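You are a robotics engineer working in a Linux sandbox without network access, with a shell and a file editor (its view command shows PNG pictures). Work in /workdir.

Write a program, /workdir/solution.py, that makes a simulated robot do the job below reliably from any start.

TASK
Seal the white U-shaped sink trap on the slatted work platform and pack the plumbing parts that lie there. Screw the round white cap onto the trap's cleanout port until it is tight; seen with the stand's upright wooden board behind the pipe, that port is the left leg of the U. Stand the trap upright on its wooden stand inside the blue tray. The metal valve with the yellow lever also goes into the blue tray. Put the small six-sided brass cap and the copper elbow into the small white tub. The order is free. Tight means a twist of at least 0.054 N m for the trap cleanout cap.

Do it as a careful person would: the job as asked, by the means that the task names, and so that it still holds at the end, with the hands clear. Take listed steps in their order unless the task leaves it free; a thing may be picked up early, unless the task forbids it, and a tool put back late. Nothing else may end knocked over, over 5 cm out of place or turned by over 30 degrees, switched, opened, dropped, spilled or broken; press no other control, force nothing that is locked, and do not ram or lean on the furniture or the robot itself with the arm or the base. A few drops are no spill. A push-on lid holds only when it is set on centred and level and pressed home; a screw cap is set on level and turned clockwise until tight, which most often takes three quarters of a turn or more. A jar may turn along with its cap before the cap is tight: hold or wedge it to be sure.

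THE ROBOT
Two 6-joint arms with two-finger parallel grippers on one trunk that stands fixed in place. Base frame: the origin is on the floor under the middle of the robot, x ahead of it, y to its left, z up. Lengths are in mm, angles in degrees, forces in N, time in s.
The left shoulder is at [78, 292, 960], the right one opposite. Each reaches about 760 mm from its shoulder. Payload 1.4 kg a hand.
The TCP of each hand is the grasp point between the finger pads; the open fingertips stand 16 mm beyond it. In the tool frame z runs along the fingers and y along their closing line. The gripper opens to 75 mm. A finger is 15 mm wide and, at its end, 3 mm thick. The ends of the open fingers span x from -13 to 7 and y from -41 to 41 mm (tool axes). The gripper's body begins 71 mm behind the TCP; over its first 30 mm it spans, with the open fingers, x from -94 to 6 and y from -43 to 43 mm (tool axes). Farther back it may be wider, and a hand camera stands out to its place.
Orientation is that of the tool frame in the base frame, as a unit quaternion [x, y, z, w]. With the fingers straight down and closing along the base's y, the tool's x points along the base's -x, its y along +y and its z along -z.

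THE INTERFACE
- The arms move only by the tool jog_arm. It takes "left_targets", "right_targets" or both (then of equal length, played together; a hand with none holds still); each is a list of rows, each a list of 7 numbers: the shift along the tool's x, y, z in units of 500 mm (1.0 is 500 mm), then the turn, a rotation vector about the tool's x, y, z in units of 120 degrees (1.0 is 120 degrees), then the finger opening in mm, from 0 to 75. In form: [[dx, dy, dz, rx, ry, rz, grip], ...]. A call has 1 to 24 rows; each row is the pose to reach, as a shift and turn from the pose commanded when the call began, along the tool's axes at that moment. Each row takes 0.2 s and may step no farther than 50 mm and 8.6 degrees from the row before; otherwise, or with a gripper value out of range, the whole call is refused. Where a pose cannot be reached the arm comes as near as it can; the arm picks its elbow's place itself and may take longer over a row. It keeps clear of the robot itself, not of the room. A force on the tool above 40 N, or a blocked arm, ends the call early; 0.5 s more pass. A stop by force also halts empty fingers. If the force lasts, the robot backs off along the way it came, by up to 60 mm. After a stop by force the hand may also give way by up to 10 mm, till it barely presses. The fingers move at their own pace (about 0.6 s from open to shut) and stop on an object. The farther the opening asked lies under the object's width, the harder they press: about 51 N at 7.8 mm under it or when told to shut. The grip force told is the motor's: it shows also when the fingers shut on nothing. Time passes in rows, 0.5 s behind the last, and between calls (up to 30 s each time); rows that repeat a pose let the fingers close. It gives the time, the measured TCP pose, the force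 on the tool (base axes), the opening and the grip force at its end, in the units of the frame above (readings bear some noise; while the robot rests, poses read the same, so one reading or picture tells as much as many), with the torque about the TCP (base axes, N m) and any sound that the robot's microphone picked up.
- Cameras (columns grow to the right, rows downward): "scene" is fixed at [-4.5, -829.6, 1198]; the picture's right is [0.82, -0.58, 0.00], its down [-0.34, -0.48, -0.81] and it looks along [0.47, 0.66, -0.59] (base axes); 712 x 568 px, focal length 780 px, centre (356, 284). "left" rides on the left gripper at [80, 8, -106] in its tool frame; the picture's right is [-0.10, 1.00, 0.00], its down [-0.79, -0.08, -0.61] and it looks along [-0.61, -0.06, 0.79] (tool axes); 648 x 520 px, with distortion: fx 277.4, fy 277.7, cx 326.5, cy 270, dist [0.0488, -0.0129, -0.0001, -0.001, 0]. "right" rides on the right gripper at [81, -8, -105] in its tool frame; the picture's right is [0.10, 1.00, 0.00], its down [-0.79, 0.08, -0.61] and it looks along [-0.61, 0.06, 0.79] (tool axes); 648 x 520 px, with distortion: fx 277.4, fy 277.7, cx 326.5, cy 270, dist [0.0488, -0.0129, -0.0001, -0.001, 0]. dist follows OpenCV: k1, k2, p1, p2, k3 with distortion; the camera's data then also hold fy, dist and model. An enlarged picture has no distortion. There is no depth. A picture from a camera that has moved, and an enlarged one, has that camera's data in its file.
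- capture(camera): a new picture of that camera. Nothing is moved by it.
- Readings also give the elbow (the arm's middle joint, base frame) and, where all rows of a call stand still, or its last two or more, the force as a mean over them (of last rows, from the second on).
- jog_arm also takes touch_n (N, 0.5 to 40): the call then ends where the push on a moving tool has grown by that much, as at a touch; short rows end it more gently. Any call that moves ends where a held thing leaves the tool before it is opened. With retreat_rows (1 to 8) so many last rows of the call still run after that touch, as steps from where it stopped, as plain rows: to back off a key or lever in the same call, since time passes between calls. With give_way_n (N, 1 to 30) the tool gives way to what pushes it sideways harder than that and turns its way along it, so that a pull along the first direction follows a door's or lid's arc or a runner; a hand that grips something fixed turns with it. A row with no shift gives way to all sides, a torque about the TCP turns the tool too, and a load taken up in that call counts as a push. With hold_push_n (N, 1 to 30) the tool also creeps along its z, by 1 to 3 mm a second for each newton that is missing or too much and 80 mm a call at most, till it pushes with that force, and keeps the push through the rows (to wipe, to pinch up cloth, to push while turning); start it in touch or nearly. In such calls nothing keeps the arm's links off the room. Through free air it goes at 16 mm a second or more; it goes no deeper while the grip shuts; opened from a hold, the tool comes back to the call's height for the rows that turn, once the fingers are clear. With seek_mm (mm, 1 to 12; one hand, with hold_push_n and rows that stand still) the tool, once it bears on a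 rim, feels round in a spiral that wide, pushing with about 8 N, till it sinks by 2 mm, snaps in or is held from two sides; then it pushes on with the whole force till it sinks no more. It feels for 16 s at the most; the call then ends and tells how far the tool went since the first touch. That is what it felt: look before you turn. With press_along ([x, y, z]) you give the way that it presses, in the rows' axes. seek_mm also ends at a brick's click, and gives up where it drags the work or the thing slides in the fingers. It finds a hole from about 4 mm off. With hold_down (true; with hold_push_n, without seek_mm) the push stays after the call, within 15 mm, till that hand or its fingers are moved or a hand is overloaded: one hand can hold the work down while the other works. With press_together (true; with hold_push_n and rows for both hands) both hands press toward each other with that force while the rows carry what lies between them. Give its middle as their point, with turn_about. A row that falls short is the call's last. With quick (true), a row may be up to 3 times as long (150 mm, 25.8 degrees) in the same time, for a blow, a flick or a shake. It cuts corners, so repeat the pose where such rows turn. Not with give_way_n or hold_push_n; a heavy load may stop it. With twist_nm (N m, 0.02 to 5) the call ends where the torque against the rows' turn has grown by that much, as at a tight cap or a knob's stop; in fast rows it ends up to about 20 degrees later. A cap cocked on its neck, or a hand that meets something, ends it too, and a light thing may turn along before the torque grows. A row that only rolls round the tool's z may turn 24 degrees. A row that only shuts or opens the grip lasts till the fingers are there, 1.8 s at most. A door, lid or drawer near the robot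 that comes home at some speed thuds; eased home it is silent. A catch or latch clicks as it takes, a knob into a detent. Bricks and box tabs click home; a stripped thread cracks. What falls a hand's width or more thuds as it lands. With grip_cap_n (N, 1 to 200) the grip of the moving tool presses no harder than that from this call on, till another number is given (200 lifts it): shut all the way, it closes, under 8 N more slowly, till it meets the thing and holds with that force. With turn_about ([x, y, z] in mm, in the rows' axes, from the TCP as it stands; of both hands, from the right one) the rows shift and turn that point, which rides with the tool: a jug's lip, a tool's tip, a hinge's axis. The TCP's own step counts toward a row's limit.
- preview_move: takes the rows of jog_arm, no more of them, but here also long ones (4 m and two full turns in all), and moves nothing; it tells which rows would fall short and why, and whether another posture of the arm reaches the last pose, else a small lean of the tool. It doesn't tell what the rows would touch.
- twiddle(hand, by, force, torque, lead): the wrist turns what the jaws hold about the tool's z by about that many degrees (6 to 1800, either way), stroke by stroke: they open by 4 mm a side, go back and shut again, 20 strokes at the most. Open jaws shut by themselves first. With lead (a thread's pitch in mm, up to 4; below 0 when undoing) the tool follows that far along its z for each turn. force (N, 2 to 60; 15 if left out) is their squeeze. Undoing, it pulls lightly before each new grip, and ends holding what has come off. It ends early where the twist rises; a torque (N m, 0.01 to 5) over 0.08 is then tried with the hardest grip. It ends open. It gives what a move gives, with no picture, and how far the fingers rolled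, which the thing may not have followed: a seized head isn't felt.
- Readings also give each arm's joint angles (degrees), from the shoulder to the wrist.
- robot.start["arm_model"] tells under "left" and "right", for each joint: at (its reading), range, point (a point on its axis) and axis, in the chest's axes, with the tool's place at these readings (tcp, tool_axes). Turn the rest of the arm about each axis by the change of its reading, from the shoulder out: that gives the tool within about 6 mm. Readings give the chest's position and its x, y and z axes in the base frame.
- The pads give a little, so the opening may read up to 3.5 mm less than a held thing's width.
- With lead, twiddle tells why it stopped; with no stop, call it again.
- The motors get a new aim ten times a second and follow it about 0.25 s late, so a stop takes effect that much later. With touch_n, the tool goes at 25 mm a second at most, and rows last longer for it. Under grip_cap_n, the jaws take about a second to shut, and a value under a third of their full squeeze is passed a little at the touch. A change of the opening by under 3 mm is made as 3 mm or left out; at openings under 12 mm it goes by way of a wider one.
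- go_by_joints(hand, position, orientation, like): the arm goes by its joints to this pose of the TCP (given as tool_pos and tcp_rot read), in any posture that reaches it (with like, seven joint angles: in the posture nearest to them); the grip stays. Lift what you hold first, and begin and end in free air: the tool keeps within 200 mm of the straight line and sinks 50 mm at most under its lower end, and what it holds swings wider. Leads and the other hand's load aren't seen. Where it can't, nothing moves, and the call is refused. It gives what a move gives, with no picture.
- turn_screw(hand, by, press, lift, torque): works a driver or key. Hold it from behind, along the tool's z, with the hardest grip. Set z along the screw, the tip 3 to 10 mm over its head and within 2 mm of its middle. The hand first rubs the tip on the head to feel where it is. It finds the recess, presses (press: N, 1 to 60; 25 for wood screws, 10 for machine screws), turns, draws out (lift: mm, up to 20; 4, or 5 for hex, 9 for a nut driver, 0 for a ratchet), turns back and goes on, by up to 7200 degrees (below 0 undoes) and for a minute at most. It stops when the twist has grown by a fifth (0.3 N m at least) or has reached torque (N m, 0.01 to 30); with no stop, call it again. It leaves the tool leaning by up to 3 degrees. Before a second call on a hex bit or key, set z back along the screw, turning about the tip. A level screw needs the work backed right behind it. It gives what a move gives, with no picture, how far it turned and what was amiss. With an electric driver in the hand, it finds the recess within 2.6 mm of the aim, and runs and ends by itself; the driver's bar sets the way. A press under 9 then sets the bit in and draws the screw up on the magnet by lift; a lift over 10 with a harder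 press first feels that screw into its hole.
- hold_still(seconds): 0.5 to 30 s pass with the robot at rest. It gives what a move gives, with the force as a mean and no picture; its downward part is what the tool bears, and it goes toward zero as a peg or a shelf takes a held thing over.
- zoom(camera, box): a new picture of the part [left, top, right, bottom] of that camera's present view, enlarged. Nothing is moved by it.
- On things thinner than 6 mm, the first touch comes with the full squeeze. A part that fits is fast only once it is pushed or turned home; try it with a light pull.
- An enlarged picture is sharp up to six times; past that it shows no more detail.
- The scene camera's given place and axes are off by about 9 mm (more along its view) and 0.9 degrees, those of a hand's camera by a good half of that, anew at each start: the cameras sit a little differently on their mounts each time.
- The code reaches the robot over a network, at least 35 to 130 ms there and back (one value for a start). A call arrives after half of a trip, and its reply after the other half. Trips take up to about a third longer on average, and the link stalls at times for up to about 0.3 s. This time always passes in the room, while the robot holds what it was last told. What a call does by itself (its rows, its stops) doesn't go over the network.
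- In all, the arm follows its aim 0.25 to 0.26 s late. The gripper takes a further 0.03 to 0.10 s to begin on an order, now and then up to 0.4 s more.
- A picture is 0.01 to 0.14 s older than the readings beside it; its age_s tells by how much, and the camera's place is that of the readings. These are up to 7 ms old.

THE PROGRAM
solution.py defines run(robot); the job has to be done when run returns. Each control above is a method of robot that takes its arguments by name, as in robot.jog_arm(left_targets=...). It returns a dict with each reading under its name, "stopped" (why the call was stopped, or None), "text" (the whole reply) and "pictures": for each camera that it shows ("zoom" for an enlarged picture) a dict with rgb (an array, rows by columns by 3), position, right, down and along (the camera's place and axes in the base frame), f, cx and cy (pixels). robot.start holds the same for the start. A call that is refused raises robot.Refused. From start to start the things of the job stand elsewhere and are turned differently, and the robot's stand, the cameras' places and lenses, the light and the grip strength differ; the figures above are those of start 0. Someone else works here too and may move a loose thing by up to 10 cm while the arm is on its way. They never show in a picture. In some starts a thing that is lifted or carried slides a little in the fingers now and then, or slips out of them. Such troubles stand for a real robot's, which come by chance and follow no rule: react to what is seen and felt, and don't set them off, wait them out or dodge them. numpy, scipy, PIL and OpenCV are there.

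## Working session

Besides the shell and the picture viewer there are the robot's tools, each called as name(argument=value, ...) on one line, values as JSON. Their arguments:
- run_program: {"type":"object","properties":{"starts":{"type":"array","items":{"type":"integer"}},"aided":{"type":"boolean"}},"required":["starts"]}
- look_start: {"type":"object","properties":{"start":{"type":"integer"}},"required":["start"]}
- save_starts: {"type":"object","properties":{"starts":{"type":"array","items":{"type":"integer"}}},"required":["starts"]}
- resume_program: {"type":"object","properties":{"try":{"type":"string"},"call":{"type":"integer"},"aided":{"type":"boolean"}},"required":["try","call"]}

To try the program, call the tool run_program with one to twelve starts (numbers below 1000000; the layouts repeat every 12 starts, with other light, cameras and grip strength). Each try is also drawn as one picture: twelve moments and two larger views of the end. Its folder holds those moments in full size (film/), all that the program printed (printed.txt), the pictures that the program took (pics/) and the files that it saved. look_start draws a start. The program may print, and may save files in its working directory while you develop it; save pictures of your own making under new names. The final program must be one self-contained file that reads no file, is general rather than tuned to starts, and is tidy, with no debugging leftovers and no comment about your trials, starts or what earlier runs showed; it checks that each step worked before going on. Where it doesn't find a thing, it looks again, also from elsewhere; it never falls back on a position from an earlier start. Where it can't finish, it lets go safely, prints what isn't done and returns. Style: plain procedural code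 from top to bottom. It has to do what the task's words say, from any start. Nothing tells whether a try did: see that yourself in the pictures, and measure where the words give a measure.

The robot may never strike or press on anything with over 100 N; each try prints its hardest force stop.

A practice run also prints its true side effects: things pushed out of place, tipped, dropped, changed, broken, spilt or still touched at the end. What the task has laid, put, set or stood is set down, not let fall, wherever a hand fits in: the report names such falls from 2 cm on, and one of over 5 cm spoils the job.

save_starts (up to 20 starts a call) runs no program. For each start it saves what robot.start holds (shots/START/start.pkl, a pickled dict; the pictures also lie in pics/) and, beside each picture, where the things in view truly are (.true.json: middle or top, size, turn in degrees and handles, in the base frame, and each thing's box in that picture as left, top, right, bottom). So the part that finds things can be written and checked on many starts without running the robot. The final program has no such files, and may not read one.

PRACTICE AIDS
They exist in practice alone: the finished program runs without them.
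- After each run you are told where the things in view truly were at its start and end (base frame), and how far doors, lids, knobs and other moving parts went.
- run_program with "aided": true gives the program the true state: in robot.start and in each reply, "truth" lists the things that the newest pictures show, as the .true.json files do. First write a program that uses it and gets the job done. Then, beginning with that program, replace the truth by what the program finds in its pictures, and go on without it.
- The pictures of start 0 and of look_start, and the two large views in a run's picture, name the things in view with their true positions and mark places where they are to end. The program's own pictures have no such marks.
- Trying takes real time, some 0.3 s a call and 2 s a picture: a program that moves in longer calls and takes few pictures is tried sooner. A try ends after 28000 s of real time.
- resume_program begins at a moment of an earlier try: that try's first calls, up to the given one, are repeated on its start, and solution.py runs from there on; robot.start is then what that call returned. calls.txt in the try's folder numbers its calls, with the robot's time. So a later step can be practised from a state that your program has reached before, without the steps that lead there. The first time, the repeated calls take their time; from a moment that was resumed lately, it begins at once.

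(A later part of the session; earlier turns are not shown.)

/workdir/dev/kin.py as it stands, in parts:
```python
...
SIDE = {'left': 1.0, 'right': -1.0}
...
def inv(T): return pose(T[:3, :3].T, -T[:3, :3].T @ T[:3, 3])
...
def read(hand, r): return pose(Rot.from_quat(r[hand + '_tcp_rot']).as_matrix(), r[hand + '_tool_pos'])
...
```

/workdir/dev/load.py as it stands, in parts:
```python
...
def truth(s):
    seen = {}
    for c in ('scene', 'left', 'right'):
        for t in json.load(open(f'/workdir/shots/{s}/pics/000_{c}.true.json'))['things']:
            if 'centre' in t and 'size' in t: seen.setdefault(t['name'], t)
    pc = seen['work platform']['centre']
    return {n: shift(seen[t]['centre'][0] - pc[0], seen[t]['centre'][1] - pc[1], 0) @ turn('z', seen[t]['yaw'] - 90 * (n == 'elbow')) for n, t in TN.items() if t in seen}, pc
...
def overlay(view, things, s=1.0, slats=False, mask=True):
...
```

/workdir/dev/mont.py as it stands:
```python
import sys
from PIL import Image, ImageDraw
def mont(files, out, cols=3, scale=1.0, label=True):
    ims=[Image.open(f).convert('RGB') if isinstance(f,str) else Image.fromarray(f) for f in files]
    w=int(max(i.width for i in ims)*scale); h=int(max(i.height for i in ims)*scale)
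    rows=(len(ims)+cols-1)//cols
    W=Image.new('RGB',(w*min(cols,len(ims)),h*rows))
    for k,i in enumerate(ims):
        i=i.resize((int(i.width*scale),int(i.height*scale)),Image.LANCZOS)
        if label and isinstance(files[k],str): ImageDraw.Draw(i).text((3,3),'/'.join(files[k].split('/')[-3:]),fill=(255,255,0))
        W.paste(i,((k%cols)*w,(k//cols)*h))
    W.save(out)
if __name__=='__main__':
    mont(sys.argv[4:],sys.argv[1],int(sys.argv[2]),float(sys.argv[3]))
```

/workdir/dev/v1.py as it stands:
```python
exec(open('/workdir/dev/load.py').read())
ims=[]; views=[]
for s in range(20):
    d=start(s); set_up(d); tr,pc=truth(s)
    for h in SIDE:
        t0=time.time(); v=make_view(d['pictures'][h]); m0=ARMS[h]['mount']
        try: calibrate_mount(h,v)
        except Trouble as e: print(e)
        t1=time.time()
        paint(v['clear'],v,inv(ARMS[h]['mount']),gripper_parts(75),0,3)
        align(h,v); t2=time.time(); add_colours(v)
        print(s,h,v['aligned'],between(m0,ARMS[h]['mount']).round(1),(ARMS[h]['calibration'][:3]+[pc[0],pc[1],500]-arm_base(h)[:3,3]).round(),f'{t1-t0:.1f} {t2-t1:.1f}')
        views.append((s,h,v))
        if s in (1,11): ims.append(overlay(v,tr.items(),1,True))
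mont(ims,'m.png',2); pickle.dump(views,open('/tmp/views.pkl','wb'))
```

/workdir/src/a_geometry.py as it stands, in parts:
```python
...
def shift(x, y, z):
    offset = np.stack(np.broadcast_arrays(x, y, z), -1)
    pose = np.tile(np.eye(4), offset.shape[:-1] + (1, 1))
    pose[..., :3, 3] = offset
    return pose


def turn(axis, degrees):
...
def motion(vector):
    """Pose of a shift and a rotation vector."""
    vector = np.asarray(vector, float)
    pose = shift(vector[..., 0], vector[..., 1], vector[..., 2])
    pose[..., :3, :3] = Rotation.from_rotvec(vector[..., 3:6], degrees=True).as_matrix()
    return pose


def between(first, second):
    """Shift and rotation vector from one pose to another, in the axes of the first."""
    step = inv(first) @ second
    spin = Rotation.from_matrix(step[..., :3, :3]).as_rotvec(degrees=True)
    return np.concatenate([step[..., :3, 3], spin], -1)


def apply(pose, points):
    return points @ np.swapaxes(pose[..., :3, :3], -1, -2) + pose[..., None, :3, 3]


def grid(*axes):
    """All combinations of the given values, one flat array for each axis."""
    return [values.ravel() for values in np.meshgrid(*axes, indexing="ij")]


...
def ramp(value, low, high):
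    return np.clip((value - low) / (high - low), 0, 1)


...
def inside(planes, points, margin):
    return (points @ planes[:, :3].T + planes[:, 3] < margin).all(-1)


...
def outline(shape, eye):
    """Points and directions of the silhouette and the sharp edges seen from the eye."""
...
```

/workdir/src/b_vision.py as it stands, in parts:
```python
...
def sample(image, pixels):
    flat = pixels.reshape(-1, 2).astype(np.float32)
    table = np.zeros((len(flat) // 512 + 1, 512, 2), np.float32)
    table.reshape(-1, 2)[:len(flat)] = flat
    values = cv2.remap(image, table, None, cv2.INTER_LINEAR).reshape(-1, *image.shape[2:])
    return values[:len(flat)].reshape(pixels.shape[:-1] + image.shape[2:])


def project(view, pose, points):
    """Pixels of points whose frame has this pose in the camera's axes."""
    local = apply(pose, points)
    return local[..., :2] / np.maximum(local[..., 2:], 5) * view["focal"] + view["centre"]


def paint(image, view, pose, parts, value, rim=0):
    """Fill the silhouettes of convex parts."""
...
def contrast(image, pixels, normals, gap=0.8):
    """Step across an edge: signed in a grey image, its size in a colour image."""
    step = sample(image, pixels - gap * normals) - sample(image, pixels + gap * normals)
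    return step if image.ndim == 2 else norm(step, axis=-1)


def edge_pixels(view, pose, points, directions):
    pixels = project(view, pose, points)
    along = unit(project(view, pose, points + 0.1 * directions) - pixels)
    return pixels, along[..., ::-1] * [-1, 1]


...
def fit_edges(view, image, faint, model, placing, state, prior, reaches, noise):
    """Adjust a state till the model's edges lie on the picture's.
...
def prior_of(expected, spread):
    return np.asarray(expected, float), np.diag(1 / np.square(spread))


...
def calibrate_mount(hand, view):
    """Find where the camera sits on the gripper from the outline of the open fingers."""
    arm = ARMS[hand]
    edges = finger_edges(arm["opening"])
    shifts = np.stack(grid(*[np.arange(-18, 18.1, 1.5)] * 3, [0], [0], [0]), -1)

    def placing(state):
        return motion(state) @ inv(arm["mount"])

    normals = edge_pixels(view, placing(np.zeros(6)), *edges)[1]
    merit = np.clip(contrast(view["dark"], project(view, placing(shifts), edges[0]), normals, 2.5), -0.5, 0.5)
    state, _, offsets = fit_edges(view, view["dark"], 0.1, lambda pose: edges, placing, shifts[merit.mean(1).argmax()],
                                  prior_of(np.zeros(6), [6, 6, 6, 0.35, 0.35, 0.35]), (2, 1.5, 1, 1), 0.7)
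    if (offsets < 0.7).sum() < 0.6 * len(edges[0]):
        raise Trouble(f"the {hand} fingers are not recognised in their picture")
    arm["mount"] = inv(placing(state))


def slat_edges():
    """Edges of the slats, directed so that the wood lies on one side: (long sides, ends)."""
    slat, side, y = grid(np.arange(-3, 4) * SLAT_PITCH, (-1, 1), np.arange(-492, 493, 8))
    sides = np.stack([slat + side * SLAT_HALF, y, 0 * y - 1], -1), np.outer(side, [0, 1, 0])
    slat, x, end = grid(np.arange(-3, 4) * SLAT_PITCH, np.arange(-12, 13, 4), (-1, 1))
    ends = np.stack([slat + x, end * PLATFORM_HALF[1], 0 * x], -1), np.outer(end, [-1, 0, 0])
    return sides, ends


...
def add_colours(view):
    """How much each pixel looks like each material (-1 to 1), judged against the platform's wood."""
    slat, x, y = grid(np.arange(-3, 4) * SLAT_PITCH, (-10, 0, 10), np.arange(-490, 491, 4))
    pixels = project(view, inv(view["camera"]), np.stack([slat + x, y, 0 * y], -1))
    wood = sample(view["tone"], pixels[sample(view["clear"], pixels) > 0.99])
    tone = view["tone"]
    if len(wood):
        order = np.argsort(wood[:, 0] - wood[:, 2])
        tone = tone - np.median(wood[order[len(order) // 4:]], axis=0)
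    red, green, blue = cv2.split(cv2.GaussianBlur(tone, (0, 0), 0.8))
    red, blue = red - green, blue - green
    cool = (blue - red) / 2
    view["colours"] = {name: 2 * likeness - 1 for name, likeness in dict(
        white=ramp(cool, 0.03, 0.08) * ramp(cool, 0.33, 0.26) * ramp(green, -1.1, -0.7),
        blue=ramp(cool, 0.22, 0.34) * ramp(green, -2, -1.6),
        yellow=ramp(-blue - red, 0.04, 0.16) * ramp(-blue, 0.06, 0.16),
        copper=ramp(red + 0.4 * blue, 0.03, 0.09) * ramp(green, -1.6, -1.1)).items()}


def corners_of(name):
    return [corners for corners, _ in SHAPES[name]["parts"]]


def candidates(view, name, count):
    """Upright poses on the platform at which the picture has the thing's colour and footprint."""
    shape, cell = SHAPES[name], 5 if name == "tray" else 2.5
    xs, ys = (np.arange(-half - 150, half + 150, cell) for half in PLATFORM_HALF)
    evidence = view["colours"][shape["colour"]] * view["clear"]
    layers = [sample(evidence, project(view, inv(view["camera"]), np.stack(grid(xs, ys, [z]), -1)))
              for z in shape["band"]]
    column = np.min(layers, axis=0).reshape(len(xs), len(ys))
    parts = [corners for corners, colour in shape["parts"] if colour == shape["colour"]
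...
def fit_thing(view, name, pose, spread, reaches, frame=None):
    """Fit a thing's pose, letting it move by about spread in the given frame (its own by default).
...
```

View /workdir/m.png

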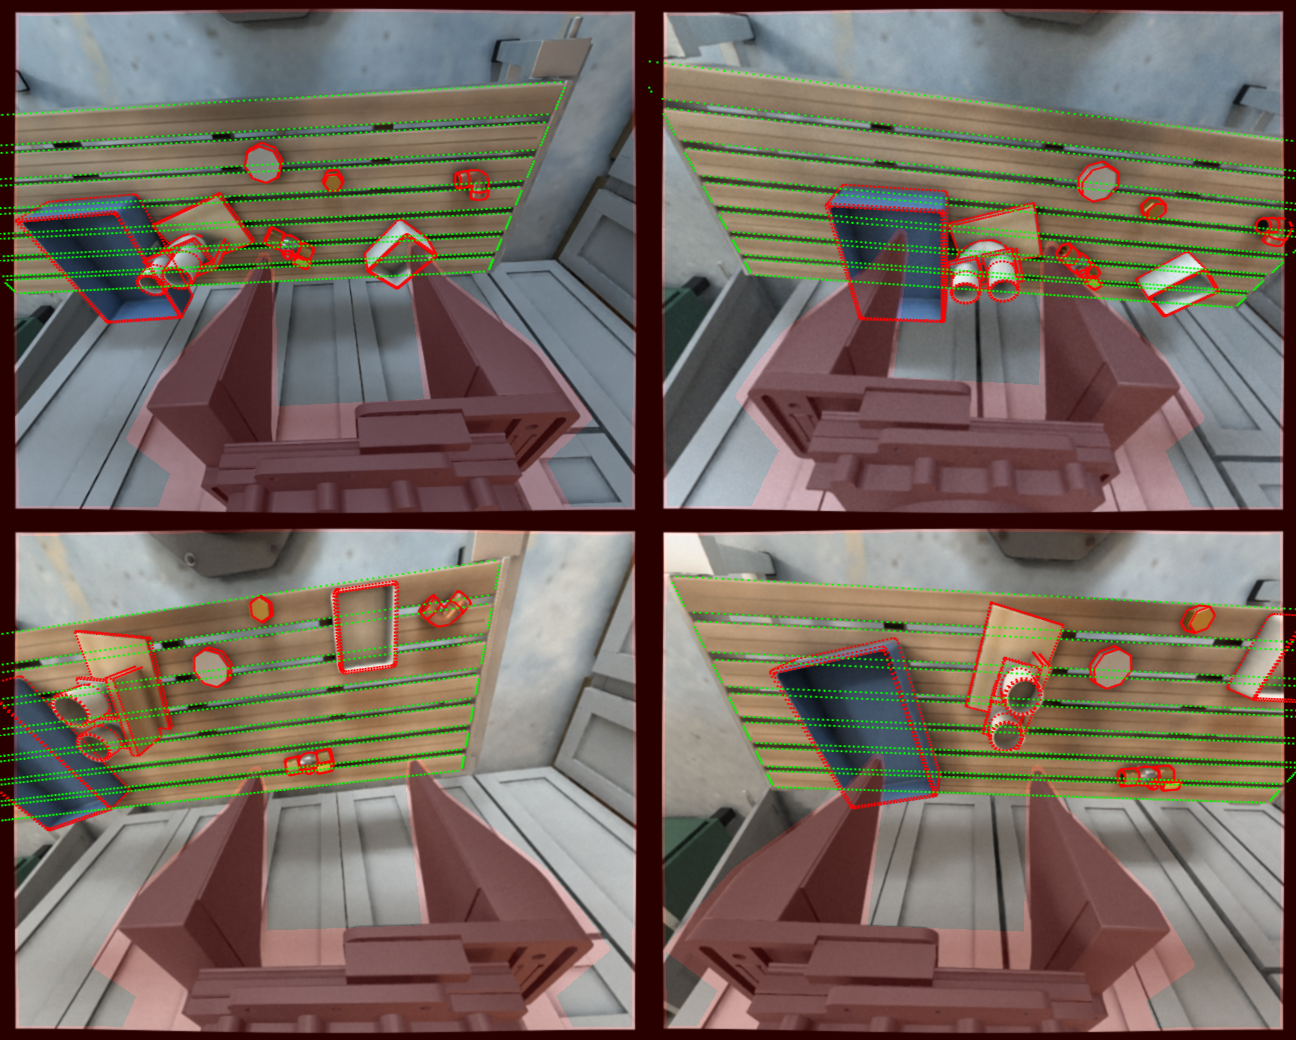

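```bash
cd /workdir; python3 - <<'EOF'
import re
s=open('src/b_vision.py').read()
s=s.replace("shifts = np.stack(grid(*[np.arange(-18, 18.1, 1.5)] * 3, [0], [0], [0]), -1)","sideways = np.arange(-15, 15.1, 1.5)\n    shifts = np.stack(grid(sideways, sideways, np.arange(-36, 36.1, 3), [0], [0], [0]), -1)")
s=s.replace("prior_of(np.zeros(6), [6, 6, 6, 0.35, 0.35, 0.35])","prior_of(np.zeros(6), [4, 4, 10, 0.35, 0.35, 0.35])")
open('src/b_vision.py','w').write(s)
EOF
cat > dev/v2.py <<'EOF'
exec(open('/workdir/dev/load.py').read())
views=pickle.load(open('/tmp/views.pkl','rb')); S={n:[] for n in SHAPES}; t0=time.time()
def diff(n,A,B):
    d=between(A,B); r=SHAPES[n]['repeat']; return np.r_[B[:2,3]-A[:2,3],(d[5]+r/2)%r-r/2]
for s,h,v in views:
    tr,pc=truth(s); v=dict(v); v['clear']=v['clear'].copy(); add_colours(v)
    for n in SHAPES:
        if n not in tr: continue
        T,sc,sh=fit_thing(v,n,tr[n],[8,8,.3,.3,.3,8],(4,2,2))
        C=[fit_thing(v,n,c,[8,8,.3,.3,.3,8],(7,4,2,2)) for c in candidates(v,n,6)]
        ok=[np.hypot(*diff(n,tr[n],c[0])[:2])<6 and abs(diff(n,tr[n],c[0])[2])<12 for c in C]
        S[n].append([s,h=='left',sh,sc,max([c[1] for c,o in zip(C,ok) if o],default=0),max([c[1] for c,o in zip(C,ok) if not o and c[2]>.6],default=0),*diff(n,tr[n],T),ok.index(True) if any(ok) else -1])
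        paint(v['clear'],v,inv(v['camera'])@T,corners_of(n),0,1)
print((time.time()-t0)/len(views))
for n,a in S.items():
    a=np.array(a,float); b=a[a[:,2]>.7]
    print(n,len(b),'true',np.percentile(b[:,3],[0,10,50]),'found',np.percentile(b[:,4],[0,10,50]),'false',np.percentile(a[:,5],[50,90,100]),'err',np.median(b[:,6:9],0),b[:,6:9].std(0),'yL/R',np.median(b[b[:,1]==1,7]).round(1),np.median(b[b[:,1]==0,7]).round(1),'rank',np.bincount(b[:,9].astype(int)+1))
    for r in b[(b[:,4]<b[:,5]+.05)|(b[:,4]<.5)][:6]: print('    ',r)
EOF
python3 dev/v2.py
```

```text
1.2546136617660522
tray 24 true [0.35 0.49 0.55] found [0.   0.13 0.58] false [0.5  0.63 0.66] err [-0.16  1.6   0.33] [1.11 1.07 0.4 ] yL/R 2.9 1.5 rank [ 3 21]
     [ 0.    0.    0.91  0.35  0.    0.54 -0.25 -0.52 -0.26 -1.  ]
     [ 1.    1.    0.99  0.58  0.58  0.63 -1.    2.88  0.87  0.  ]
     [ 1.    0.    0.86  0.65  0.58  0.63 -1.1   1.44  0.44  0.  ]
     [ 3.    0.    0.77  0.49  0.48  0.44 -1.74 -0.3   0.37  0.  ]
     [4.   0.   0.98 0.58 0.59 0.64 1.53 2.07 0.13 0.  ]
     [5.   0.   1.   0.52 0.5  0.41 0.05 2.08 0.86 0.  ]
tub 26 true [0.47 0.65 0.76] found [0.   0.32 0.76] false [0.46 0.58 0.83] err [-0.88 -1.93  0.09] [0.53 2.22 0.77] yL/R -0.9 -2.7 rank [ 3 15  6  0  1  1]
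     [ 0.    0.    1.    0.47  0.    0.46 -0.83  0.42  1.17 -1.  ]
     [ 3.    0.    1.    0.82  0.    0.83 -1.27 -5.28  0.68 -1.  ]
     [12.    1.    0.72  0.65  0.    0.51  0.08 -0.27  1.53 -1.  ]
trap 34 true [0.32 0.55 0.71] found [0. 0. 0.] false [0.4  0.48 0.52] err [0.94 0.11 0.07] [0.56 1.53 0.47] yL/R 0.4 0.0 rank [30  1  1  0  2]
     [ 0.    1.    0.88  0.64  0.    0.45  1.27  2.03  0.32 -1.  ]
     [ 0.    0.    1.    0.32  0.    0.4   0.15  0.03 -0.43 -1.  ]
     [ 1.    0.    0.98  0.69  0.    0.41  0.5   0.   -0.27 -1.  ]
     [ 2.    1.    0.84  0.79  0.    0.43  1.32 -0.43 -0.02 -1.  ]
     [ 3.    1.    0.98  0.55  0.    0.32  1.36  0.42  0.36 -1.  ]
     [ 3.    0.    1.    0.64  0.    0.38  0.33 -1.92  0.36 -1.  ]
valve 32 true [0.25 0.62 0.75] found [0.   0.   0.63] false [0.54 0.71 0.77] err [-1.06 -0.32 -0.13] [0.83 1.46 1.03] yL/R -0.2 -0.6 rank [15  3 10  0  3  1]
     [ 0.    0.    1.    0.25  0.    0.72 -0.73  0.21  0.41 -1.  ]
     [ 2.    0.    1.    0.7   0.    0.55 -0.92 -3.05  1.16 -1.  ]
     [ 3.    0.    1.01  0.61  0.    0.64 -1.95 -3.21 -1.27 -1.  ]
     [ 4.    1.    0.9   0.6   0.    0.19  1.23  1.1  -2.66 -1.  ]
     [ 5.    1.    1.    0.8   0.    0.54 -0.87 -0.58 -0.29 -1.  ]
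     [ 5.    0.    1.    0.64  0.    0.23  1.64 -0.34 -0.08 -1.  ]
elbow 31 true [0.16 0.51 0.7 ] found [0.   0.   0.68] false [0.6  0.68 0.74] err [-0.07 -1.04  0.07] [0.68 1.36 2.03] yL/R -1.2 0.3 rank [ 5 26]
     [ 0.    1.    1.    0.72  0.64  0.66  0.61 -0.46  0.12  0.  ]
     [ 0.    0.    0.87  0.16  0.    0.67  0.76 -1.74  3.49 -1.  ]
     [ 1.    1.    1.    0.6   0.    0.71 -1.46 -1.4   4.86 -1.  ]
     [ 1.    0.    0.74  0.56  0.    0.64 -0.59  0.22 -0.83 -1.  ]
     [ 4.    1.    1.    0.69  0.63  0.62 -0.01 -0.5  -2.08  0.  ]
     [ 4.    0.    0.78  0.61  0.61  0.64  0.68 -1.52  2.21  0.  ]
white cap 40 true [0.34 0.72 0.85] found [0.   0.83 0.86] false [0.67 0.74 0.89] err [ 0.39 -0.55 -0.22] [0.44 2.2  1.56] yL/R 0.4 -2.1 rank [ 1 39]
     [ 0.    0.    1.    0.34  0.    0.89 -0.44 -0.71  4.67 -1.  ]
brass cap 37 true [0.31 0.55 0.8 ] found [0.   0.37 0.82] false [0.76 0.84 0.88] err [ 0.46 -1.07 -0.21] [0.69 1.4  1.86] yL/R -0.7 -1.2 rank [ 4 30  1  2]
     [ 1.    1.    1.    0.78  0.79  0.8  -0.38 -0.88 -0.59  0.  ]
     [ 2.    1.    1.    0.89  0.9   0.88 -1.13 -0.77 -3.33  0.  ]
     [ 3.    1.    1.    0.81  0.75  0.76 -0.82 -0.19 -1.13  0.  ]
     [ 3.    0.    1.    0.6   0.    0.82 -0.04 -4.07 -0.14 -1.  ]
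     [ 6.    0.    1.    0.74  0.76  0.72  0.19 -1.27 -0.25  0.  ]
     [ 9.    0.    1.    0.8   0.75  0.78  0.82  0.21 -0.26  0.  ]
```

```bash
cd /workdir; cat > dev/v3.py <<'EOF'
exec(open('/workdir/dev/load.py').read())
views=pickle.load(open('/tmp/views.pkl','rb')); ims=[]
want=[(int(a[:-1]),{'l':'left','r':'right'}[a[-1]]) for a in sys.argv[1:]]
for s,h,v in views:
    if (s,h) not in want: continue
    add_colours(v); c={k:(x+1)/2 for k,x in v['colours'].items()}
    m=c['white'][...,None]*[200,200,200]+c['blue'][...,None]*[0,0,255]+c['yellow'][...,None]*[255,255,0]+c['copper'][...,None]*[255,0,0]
    ims+=[overlay(v,truth(s)[0].items() if s==0 else [],1,s==0,False)[30:340],np.clip(m,0,255).astype(np.uint8)[30:340]]
mont(ims,'m.png',2)
EOF
python3 dev/v3.py 0r 1r 3r 5l
```

```text
(no output)
```

View /workdir/m.png

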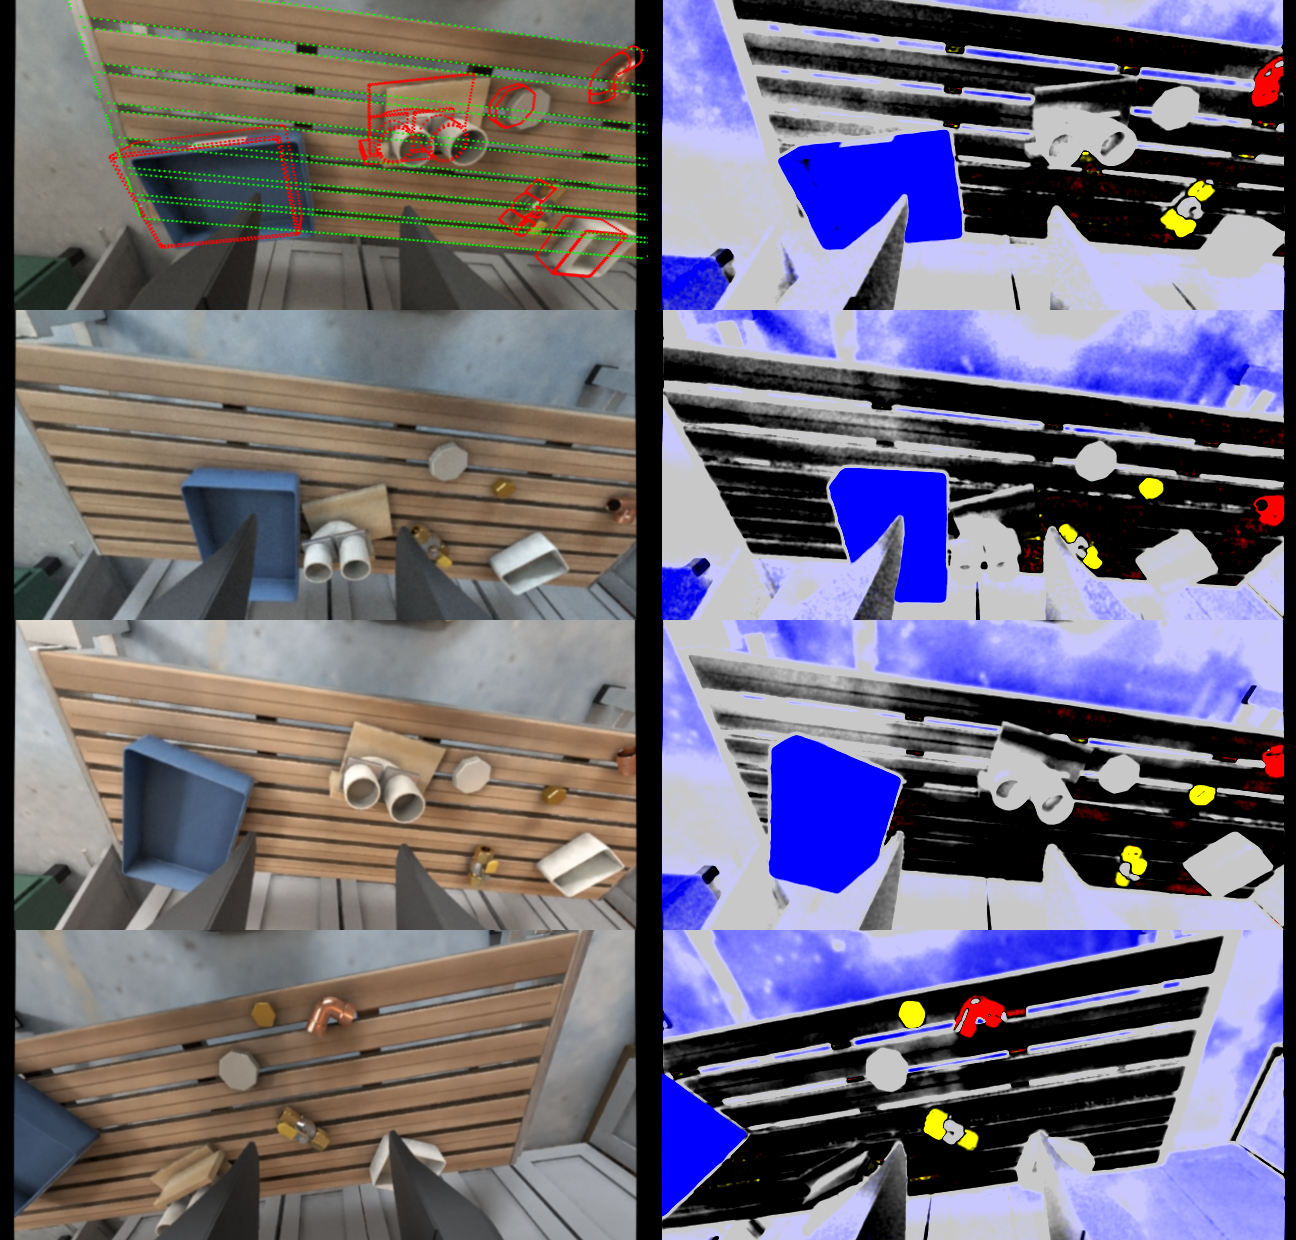

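```bash
cd /workdir; cat > dev/v4.py <<'EOF'
exec(open('/workdir/dev/load.py').read())
views=pickle.load(open('/tmp/views.pkl','rb')); P={-1:[],1:[]}
for s,h,v in views:
    tr,pc=truth(s); add_colours(v)
    T,sc,sh=fit_thing(v,'white cap',tr['white cap'],[8,8,.3,.3,.3,8],(4,2,2))
    if (s,h)==(0,'right'): continue
    dy=T[1,3]-tr['white cap'][1,3]
    for e in (-1,1):
        ys=np.arange(484,536,2.); x,y=grid((np.arange(-3,4)[:,None]*SLAT_PITCH+[-8,0,8]).ravel(),ys*e+dy)
        px=project(v,inv(v['camera']),np.c_[x,y,0*x]); ok=(sample(v['clear'],px).reshape(-1,len(ys))>.99).all(1)
        if ok.sum()>9 and e==SIDE[h]: P[e].append(np.median(sample(v['warmth'],px).reshape(-1,len(ys))[ok],0))
print(ys.astype(int))
for e in P:
    print((100*np.mean(P[e],0)).astype(int))
    for p in P[e][:5]: print('  ',(100*p).astype(int))
EOF
python3 dev/v4.py
```

```text
[484 486 488 490 492 494 496 498 500 502 504 506 508 510 512 514 516 518 520 522 524 526 528 530 532 534]
[92 93 93 93 93 91 87 80 72 68 65 63 62 61 59 57 56 56 56 56 56 56 56 56 57 57]
   [108 108 108 108 107 104  94  78  68  65  63  60  56  54  53  52  52  52  52  52  53  53  54  54  55  55]
   [107 108 109 108 106 101  90  81  74  69  65  63  60  59  59  59  58  59  59  58  58  59  59  59  59  58]
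   [105 105 105 106 105 105 105 101  88  76  71  69  69  65  61  58  57  56  56  56  57  57  58  60  59  61]
   [106 106 106 107 106 104  99  89  79  73  70  67  65  63  62  63  62  62  62  62  61  62  62  62  62  63]
   [105 105 106 107 107 103  94  82  72  65  62  57  55  53  52  51  52  53  53  53  54  54  54  53  53  53]
[102 102 102 103 103 102 100  94  87  79  75  74  73  71  68  66  63  62  61  60  59  58  57  57  56  56]
   [96 96 96 97 98 95 89 83 75 67 67 67 63 61 58 57 54 53 52 51 51 51 52 51 51 51]
   [101 101 101 101 102 102  95  86  76  68  63  63  61  55  50  46  43  40  38  38  37  38  38  38  38  37]
   [111 111 111 112 113 113 111 103  91  82  83  86  87  85  80  80  80  81  81  80  77  74  70  69  68  68]
   [104 104 104 105 103  99  92  84  76  74  74  73  69  68  66  63  62  60  60  60  59  59  59  59  60  59]
   [98 98 99 99 98 97 95 87 82 75 75 76 73 68 66 65 64 64 63 62 62 61 61 61 62 61]
```

```bash
cd /workdir; python3 - <<'EOF'
s=open('src/b_vision.py').read()
a=s.index("    slat, x, end = grid(np.arange(-3, 4) * SLAT_PITCH, np.arange(-12, 13, 4), (-1, 1))")
b=s.index("    return sides, ends")
s=s[:a]+"""    step, x, end = grid(np.arange(-6, 7), (-2, 0, 2), (-1, 1))
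    wood = np.where(step % 2, -1, 1)
    x = step * SLAT_PITCH / 2 + np.where(wood > 0, 5 * x, x)
    ends = np.stack([x, end * PLATFORM_HALF[1], 0 * x], -1), np.outer(end * wood, [-1, 0, 0])
"""+s[b:]
s=s.replace("white=ramp(cool, 0.03, 0.08)","white=ramp(cool, 0.05, 0.11)")
a=s.index("def candidates(")
s=s[:a]+'''def add_edge_maps(view):
    """For each of eight level directions, how much an edge of that direction lies near each pixel."""
    right, down = (cv2.Sobel(view["tone"], cv2.CV_32F, *order, scale=0.25) for order in ((1, 0), (0, 1)))
    xx, xy, yy = (cv2.GaussianBlur(product.sum(2), (0, 0), 0.7) for product in (right ** 2, right * down, down ** 2))
    angle = 0.5 * np.arctan2(2 * xy, xx - yy)
    rows, columns = np.indices(angle.shape)
    offset = (columns - view["centre"][0]) * np.cos(angle) + (rows - view["centre"][1]) * np.sin(angle)
    planes = np.stack([np.cos(angle), np.sin(angle), -offset / view["focal"][0]], -1) @ view["camera"][:3, :3].T
    heading = np.arctan2(planes[..., 0], -planes[..., 1])
    strength = ramp(np.sqrt(np.hypot(xx - yy, 2 * xy)), 0.05, 0.16) * (1 - 0.5 * np.sin(heading) ** 60)
    width = 2 * int(np.clip(2.7 * view["focal"][0] / view["camera"][2, 3], 1, 4)) + 1
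    spread = cv2.getStructuringElement(cv2.MORPH_ELLIPSE, (width, width))
    maps = [cv2.dilate((strength * np.cos(heading - k * np.pi / 8) ** 8).astype(np.float32), spread) for k in range(8)]
    view["edge maps"] = np.stack(maps, -1)


def candidates(view, name, count, area):
    """Upright poses within an area (x range, y range) that best match the picture's edges and colours."""
    shape, cell = SHAPES[name], 3
    points, directions = outline(shape, np.array([1.0, 1, 5000]))
    keep = np.flatnonzero(abs(directions[:, 2]) < 0.5)
    keep = keep[::len(keep) // 80 + 1]
    points, directions = points[keep], directions[keep]
    heights, level = np.unique(5 * np.round(points[:, 2] / 5), return_inverse=True)
    radius = norm(points[:, :2], axis=1).max()
    pad = int(radius / cell) + 2
    xs, ys = (np.arange(low - pad * cell, high + pad * cell, cell) for low, high in area)

    def layer(image, z):
        pixels = project(view, inv(view["camera"]), np.stack(grid(xs, ys, [z]), -1))
        clear = sample(view["clear"], pixels)[:, None]
        values = sample(image, pixels).reshape(len(pixels), -1) * clear + 0.4 * (1 - clear)
        return values.T.reshape(-1, len(xs), len(ys))

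    colour = np.min([layer((1 + view["colours"][shape["colour"]]) / 2, z) for z in shape["band"]], axis=0)
    layers = np.vstack([layer(view["edge maps"], z) for z in heights] + [colour])
    windows = np.lib.stride_tricks.sliding_window_view((250 * layers).astype(np.uint8),
                                                       (len(xs) - 2 * pad, len(ys) - 2 * pad), (1, 2))
    body = np.stack(grid(*[np.linspace(-radius, radius, 15)] * 2, [np.mean(shape["band"])]), -1)
    body = body[np.any([inside(planes, body, -2) for planes, (_, material) in zip(shape["planes"], shape["parts"])
                        if material == shape["colour"]], axis=0)]
    yaws = np.linspace(0, shape["repeat"], int(shape["repeat"] * max(radius, 25) / 340) + 1, endpoint=False)
    merits = []
    for yaw in yaws:
        i, j = (apply(turn("z", yaw), points)[:, :2] / cell + pad).round().astype(int).T
        heading = np.round((np.degrees(np.arctan2(directions[:, 1], directions[:, 0])) + yaw) / 22.5).astype(int)
        edges = windows[8 * level + heading % 8, i, j].sum(0, dtype=np.uint16) / len(i)
        i, j = (apply(turn("z", yaw), body)[:, :2] / cell + pad).round().astype(int).T
        merits.append((edges + 0.7 * windows[-1, i, j].sum(0, dtype=np.uint16) / len(i)) / 425)
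    merits, poses = np.array(merits), []
    while len(poses) < count and merits.max() > 0.5:
        k, i, j = np.unravel_index(merits.argmax(), merits.shape)
        poses.append(shift(xs[i + pad], ys[j + pad], 0) @ turn("z", yaws[k]))
        alike = abs((yaws - yaws[k] + shape["repeat"] / 2) % shape["repeat"] - shape["repeat"] / 2) <= 25
        merits[alike, max(i - 3, 0):i + 4, max(j - 3, 0):j + 4] = 0
    return poses


def fit_thing(view, name, pose, spread, reaches, frame=None):
    """Fit a thing's pose, letting it move by about spread in the given frame (its own by default).

    Returns the pose, how well the picture bears it out (0 to 1), and the share of it that is in view.
    """
    shape = SHAPES[name]
    frame = pose if frame is None else frame

    def placing(state):
        return inv(view["camera"]) @ frame @ motion(state) @ inv(frame) @ pose

    def model(local):
        return outline(shape, inv(local)[:3, 3])

    local = placing(fit_edges(view, view["tone"], 0.06, model, placing, np.zeros(6), prior_of(np.zeros(6), spread),
                              reaches, 1.5)[0])
    pixels, normals = edge_pixels(view, local, *model(local))
    seen = sample(view["clear"], pixels) > 0.99
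    area = np.zeros_like(view["clear"])
    for corners, colour in sorted(shape["parts"], key=lambda part: -norm(apply(local, part[0]).mean(0))):
        if colour != "hollow":
            paint(area, view, local, [corners], int(colour == shape["colour"]))
    area = area * view["clear"] > 0
    if seen.sum() < 8 or not area.any():
        return pose, 0, 0
    pixels, normals = pixels[seen], normals[seen]
    across = np.max([contrast(view["tone"], pixels + step * normals, normals) for step in (-0.8, 0, 0.8)], axis=0)
    along = contrast(view["tone"], pixels, normals[:, ::-1] * [-1, 1])
    edges = ramp(across, 0.03, 0.12) * ramp(along / (across + 0.01), 0.65, 0.3)
    colour = (1 + view["colours"][shape["colour"]][area].mean()) / 2
    return view["camera"] @ local, edges.mean() * ramp(colour, 0, 0.6), seen.mean()

'''
open('src/b_vision.py','w').write(s)
s=open('dev/v2.py').read()
s=s.replace("add_colours(v)","add_colours(v); add_edge_maps(v)").replace("candidates(v,n,6)","candidates(v,n,6,((-170,170),(-500,500)))").replace("(7,4,2,2)","(4,3,2)").replace("<6 and","<8 and")
open('dev/v2.py','w').write(s)
EOF
python3 dev/v1.py | awk '{print $3}' | sort | uniq -c;  python3 dev/v2.py
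```

```text
     40 True
1.7742009520530702
tray 24 true [0.63 0.73 0.8 ] found [0.   0.79 0.86] false [0.68 0.78 0.8 ] err [-0.02  1.74  0.29] [1.17 0.91 0.38] yL/R 2.5 1.4 rank [ 1 22  1]
     [ 8.    1.    0.7   0.75  0.    0.78 -3.2   3.28 -0.23 -1.  ]
     [ 9.    0.    0.8   0.73  0.75  0.75 -0.39 -0.13  0.94  1.  ]
tub 26 true [0.83 0.86 0.92] found [0.82 0.89 0.92] false [0.68 0.76 0.8 ] err [-0.81 -1.99  0.1 ] [0.74 2.19 0.56] yL/R -0.5 -2.6 rank [ 0 25  0  0  1]
trap 34 true [0.63 0.75 0.82] found [0.   0.   0.78] false [0.51 0.66 0.75] err [0.95 0.13 0.05] [0.56 1.53 0.47] yL/R -0.2 0.2 rank [ 9 19  2  2  1  1]
     [ 0.    1.    0.88  0.8   0.    0.75  1.23  2.05  0.31 -1.  ]
     [ 3.    1.    0.98  0.64  0.    0.51  1.43  0.75  0.2  -1.  ]
     [ 3.    0.    1.    0.84  0.    0.42  0.29 -1.82  0.4  -1.  ]
     [ 7.    1.    0.8   0.77  0.    0.52  1.56 -1.76  0.16 -1.  ]
     [ 9.    0.    0.71  0.85  0.    0.5   0.5   0.63 -0.22 -1.  ]
     [11.    1.    0.92  0.81  0.    0.5   1.14 -1.59  0.37 -1.  ]
valve 32 true [0.52 0.56 0.62] found [0.   0.51 0.61] false [0.47 0.52 0.58] err [-1.27 -0.71  0.09] [0.84 1.55 1.2 ] yL/R -0.6 -0.8 rank [ 2 23  7]
     [ 3.    0.    1.    0.57  0.    0.5  -2.   -2.91 -2.45 -1.  ]
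     [ 4.    1.    0.97  0.52  0.44  0.42  1.21  0.58 -3.4   1.  ]
     [ 7.    0.    1.    0.69  0.53  0.51 -1.48 -0.18 -0.56  1.  ]
     [14.    0.    1.    0.6   0.53  0.51 -0.73 -2.3   0.96  0.  ]
     [15.    0.    1.    0.65  0.    0.48 -1.62 -3.29  0.43 -1.  ]
elbow 30 true [0.35 0.43 0.52] found [0.   0.   0.48] false [0.49 0.54 0.57] err [ 0.11 -1.48  0.16] [0.87 1.6  1.83] yL/R -1.8 0.7 rank [ 4 23  1  1  0  0  1]
     [ 0.    1.    1.    0.58  0.46  0.38  0.62 -0.34  0.17  0.  ]
     [ 1.    1.    1.    0.53  0.42  0.49 -2.36 -1.05  4.57  2.  ]
     [ 1.    0.    0.74  0.51  0.49  0.51 -0.91 -0.12 -0.08  5.  ]
     [ 2.    1.    1.    0.49  0.5   0.45 -1.44 -2.21 -2.74  0.  ]
     [ 3.    1.    1.    0.56  0.52  0.5   0.28 -1.5   0.22  0.  ]
     [ 4.    1.    1.    0.45  0.51  0.48 -0.1  -1.86 -2.38  0.  ]
white cap 40 true [0.69 0.85 0.91] found [0.83 0.87 0.9 ] false [0.53 0.58 0.63] err [ 0.32 -0.54  0.04] [0.41 2.16 1.8 ] yL/R 0.4 -1.9 rank [ 0 40]
brass cap 37 true [0.45 0.56 0.72] found [0.   0.53 0.76] false [0.   0.6  0.88] err [ 0.44 -0.97 -0.15] [0.73 1.28 1.83] yL/R -0.7 -1.1 rank [ 3 33  1]
     [ 3.    0.    1.    0.55  0.    0.75  0.22 -1.24  0.11 -1.  ]
     [ 8.    0.    1.    0.45  0.    0.88  1.62  0.49 -1.17 -1.  ]
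     [15.    0.    1.    0.57  0.39  0.77 -0.27 -1.32  1.18  1.  ]
     [16.    1.    1.    0.72  0.    0.66  0.42 -0.1   1.89 -1.  ]
```

```bash
cd /workdir; cat > dev/v5.py <<'EOF'
exec(open('/workdir/dev/load.py').read())
views=pickle.load(open('/tmp/views.pkl','rb')); ims=[]
def diff(n,A,B):
    d=between(A,B); r=SHAPES[n]['repeat']; return np.r_[B[:2,3]-A[:2,3],(d[5]+r/2)%r-r/2]
for a in sys.argv[1:]:
    k,n=a.split(':'); s,h,v=views[2*int(k[:-1])+(k[-1]=='r')]; add_colours(v); add_edge_maps(v); tr=truth(s)[0]
    C=candidates(v,n,6,((-170,170),(-500,500))); F=[fit_thing(v,n,c,[8,8,.3,.3,.3,8],(4,3,2)) for c in C]
    print(a)
    for c,f in zip(C,F): print('  ',diff(n,tr[n],c).round(),diff(n,tr[n],f[0]).round(),round(f[1],2))
    u=project(v,inv(v['camera'])@tr[n],np.vstack(corners_of(n))); c=(u.max(0)+u.min(0))/2; w=max(np.ptp(u,axis=0).max()*.7,25); sc=160/w
    for T in (fit_thing(v,n,tr[n],[8,8,.3,.3,.3,8],(4,3,2))[0],F[0][0]):
        im=overlay(v,[(n,T)],sc,mask=False); ims.append(cv2.getRectSubPix(im,(320,320),tuple(map(float,c*sc))))
mont(ims,'m.png',4)
EOF
python3 dev/v5.py 3r:trap 0l:trap 3r:valve 1l:elbow 3l:elbow "8r:brass cap"
```

```text
3r:trap
   [ 91. 300. -10.] [ 91. 300.  -9.] 0.41
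   [151. 426. 157.] [151. 426. 158.] 0.5
   [244. 309. -39.] [245. 307. -41.] 0.41
   [ 82. 273. 169.] [ 82. 274. 169.] 0.42
   [  79.  276. -166.] [  78.  276. -166.] 0.44
   [199. 396. -28.] [199. 395. -28.] 0.36
0l:trap
   [-1.  7.  1.] [-0.  6.  2.] 0.84
   [209. 349. -92.] [211. 348. -92.] 0.43
   [  11.  -35. -170.] [  11.  -35. -170.] 0.38
   [ 209.  160. -118.] [ 207.  160. -117.] 0.47
   [221. 352. -92.] [223. 352. -92.] 0.46
   [194. 349. -92.] [193. 349. -93.] 0.5
3r:valve
   [ -4. -12.  -5.] [ -4. -12.  -5.] 0.5
   [  -1.   -6. -177.] [  -3.   -5. -178.] 0.43
   [-22.  -3.  26.] [-24.  -4.  26.] 0.28
   [ 8. -6. -5.] [ 6. -7. -6.] 0.36
   [ -7. -24. -21.] [ -8. -24. -21.] 0.31
   [-34. -15.  34.] [-34. -15.  33.] 0.29
1l:elbow
   [-4. -8.  2.] [-5. -9.  0.] 0.44
   [ -10.   -8. -163.] [ -10.   -9. -166.] 0.49
   [ 2.  4. -8.] [ 3.  5. -5.] 0.42
   [-7. -8. 33.] [-8. -7. 33.] 0.43
   [  2.   4. 156.] [  2.   2. 155.] 0.46
   [  5.  -2. -39.] [  4.  -1. -35.] 0.44
3l:elbow
   [ 0. -3. -2.] [ 1. -3. -1.] 0.52
   [  3.  -9. 152.] [  2.  -9. 152.] 0.47
   [ 3.  3. 28.] [ 4.  3. 31.] 0.39
   [   6.    9. -146.] [   7.   10. -146.] 0.49
   [  3.  -9. -33.] [  3.  -9. -34.] 0.4
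   [   3.    3. -177.] [   3.    3. -178.] 0.5
8r:brass cap
   [ 1. -9.  2.] [ 1. -8.  1.] 0.88
   [268. -57. -22.] [267. -55. -24.] 0.5
   [ 202. -105.   14.] [ 202. -102.   12.] 0.52
   [262. -69.   2.] [261. -67.   1.] 0.56
   [196. -93.  14.] [195. -93.  13.] 0.35
   [ 190. -108.  -22.] [ 188. -109.  -23.] 0.51
```

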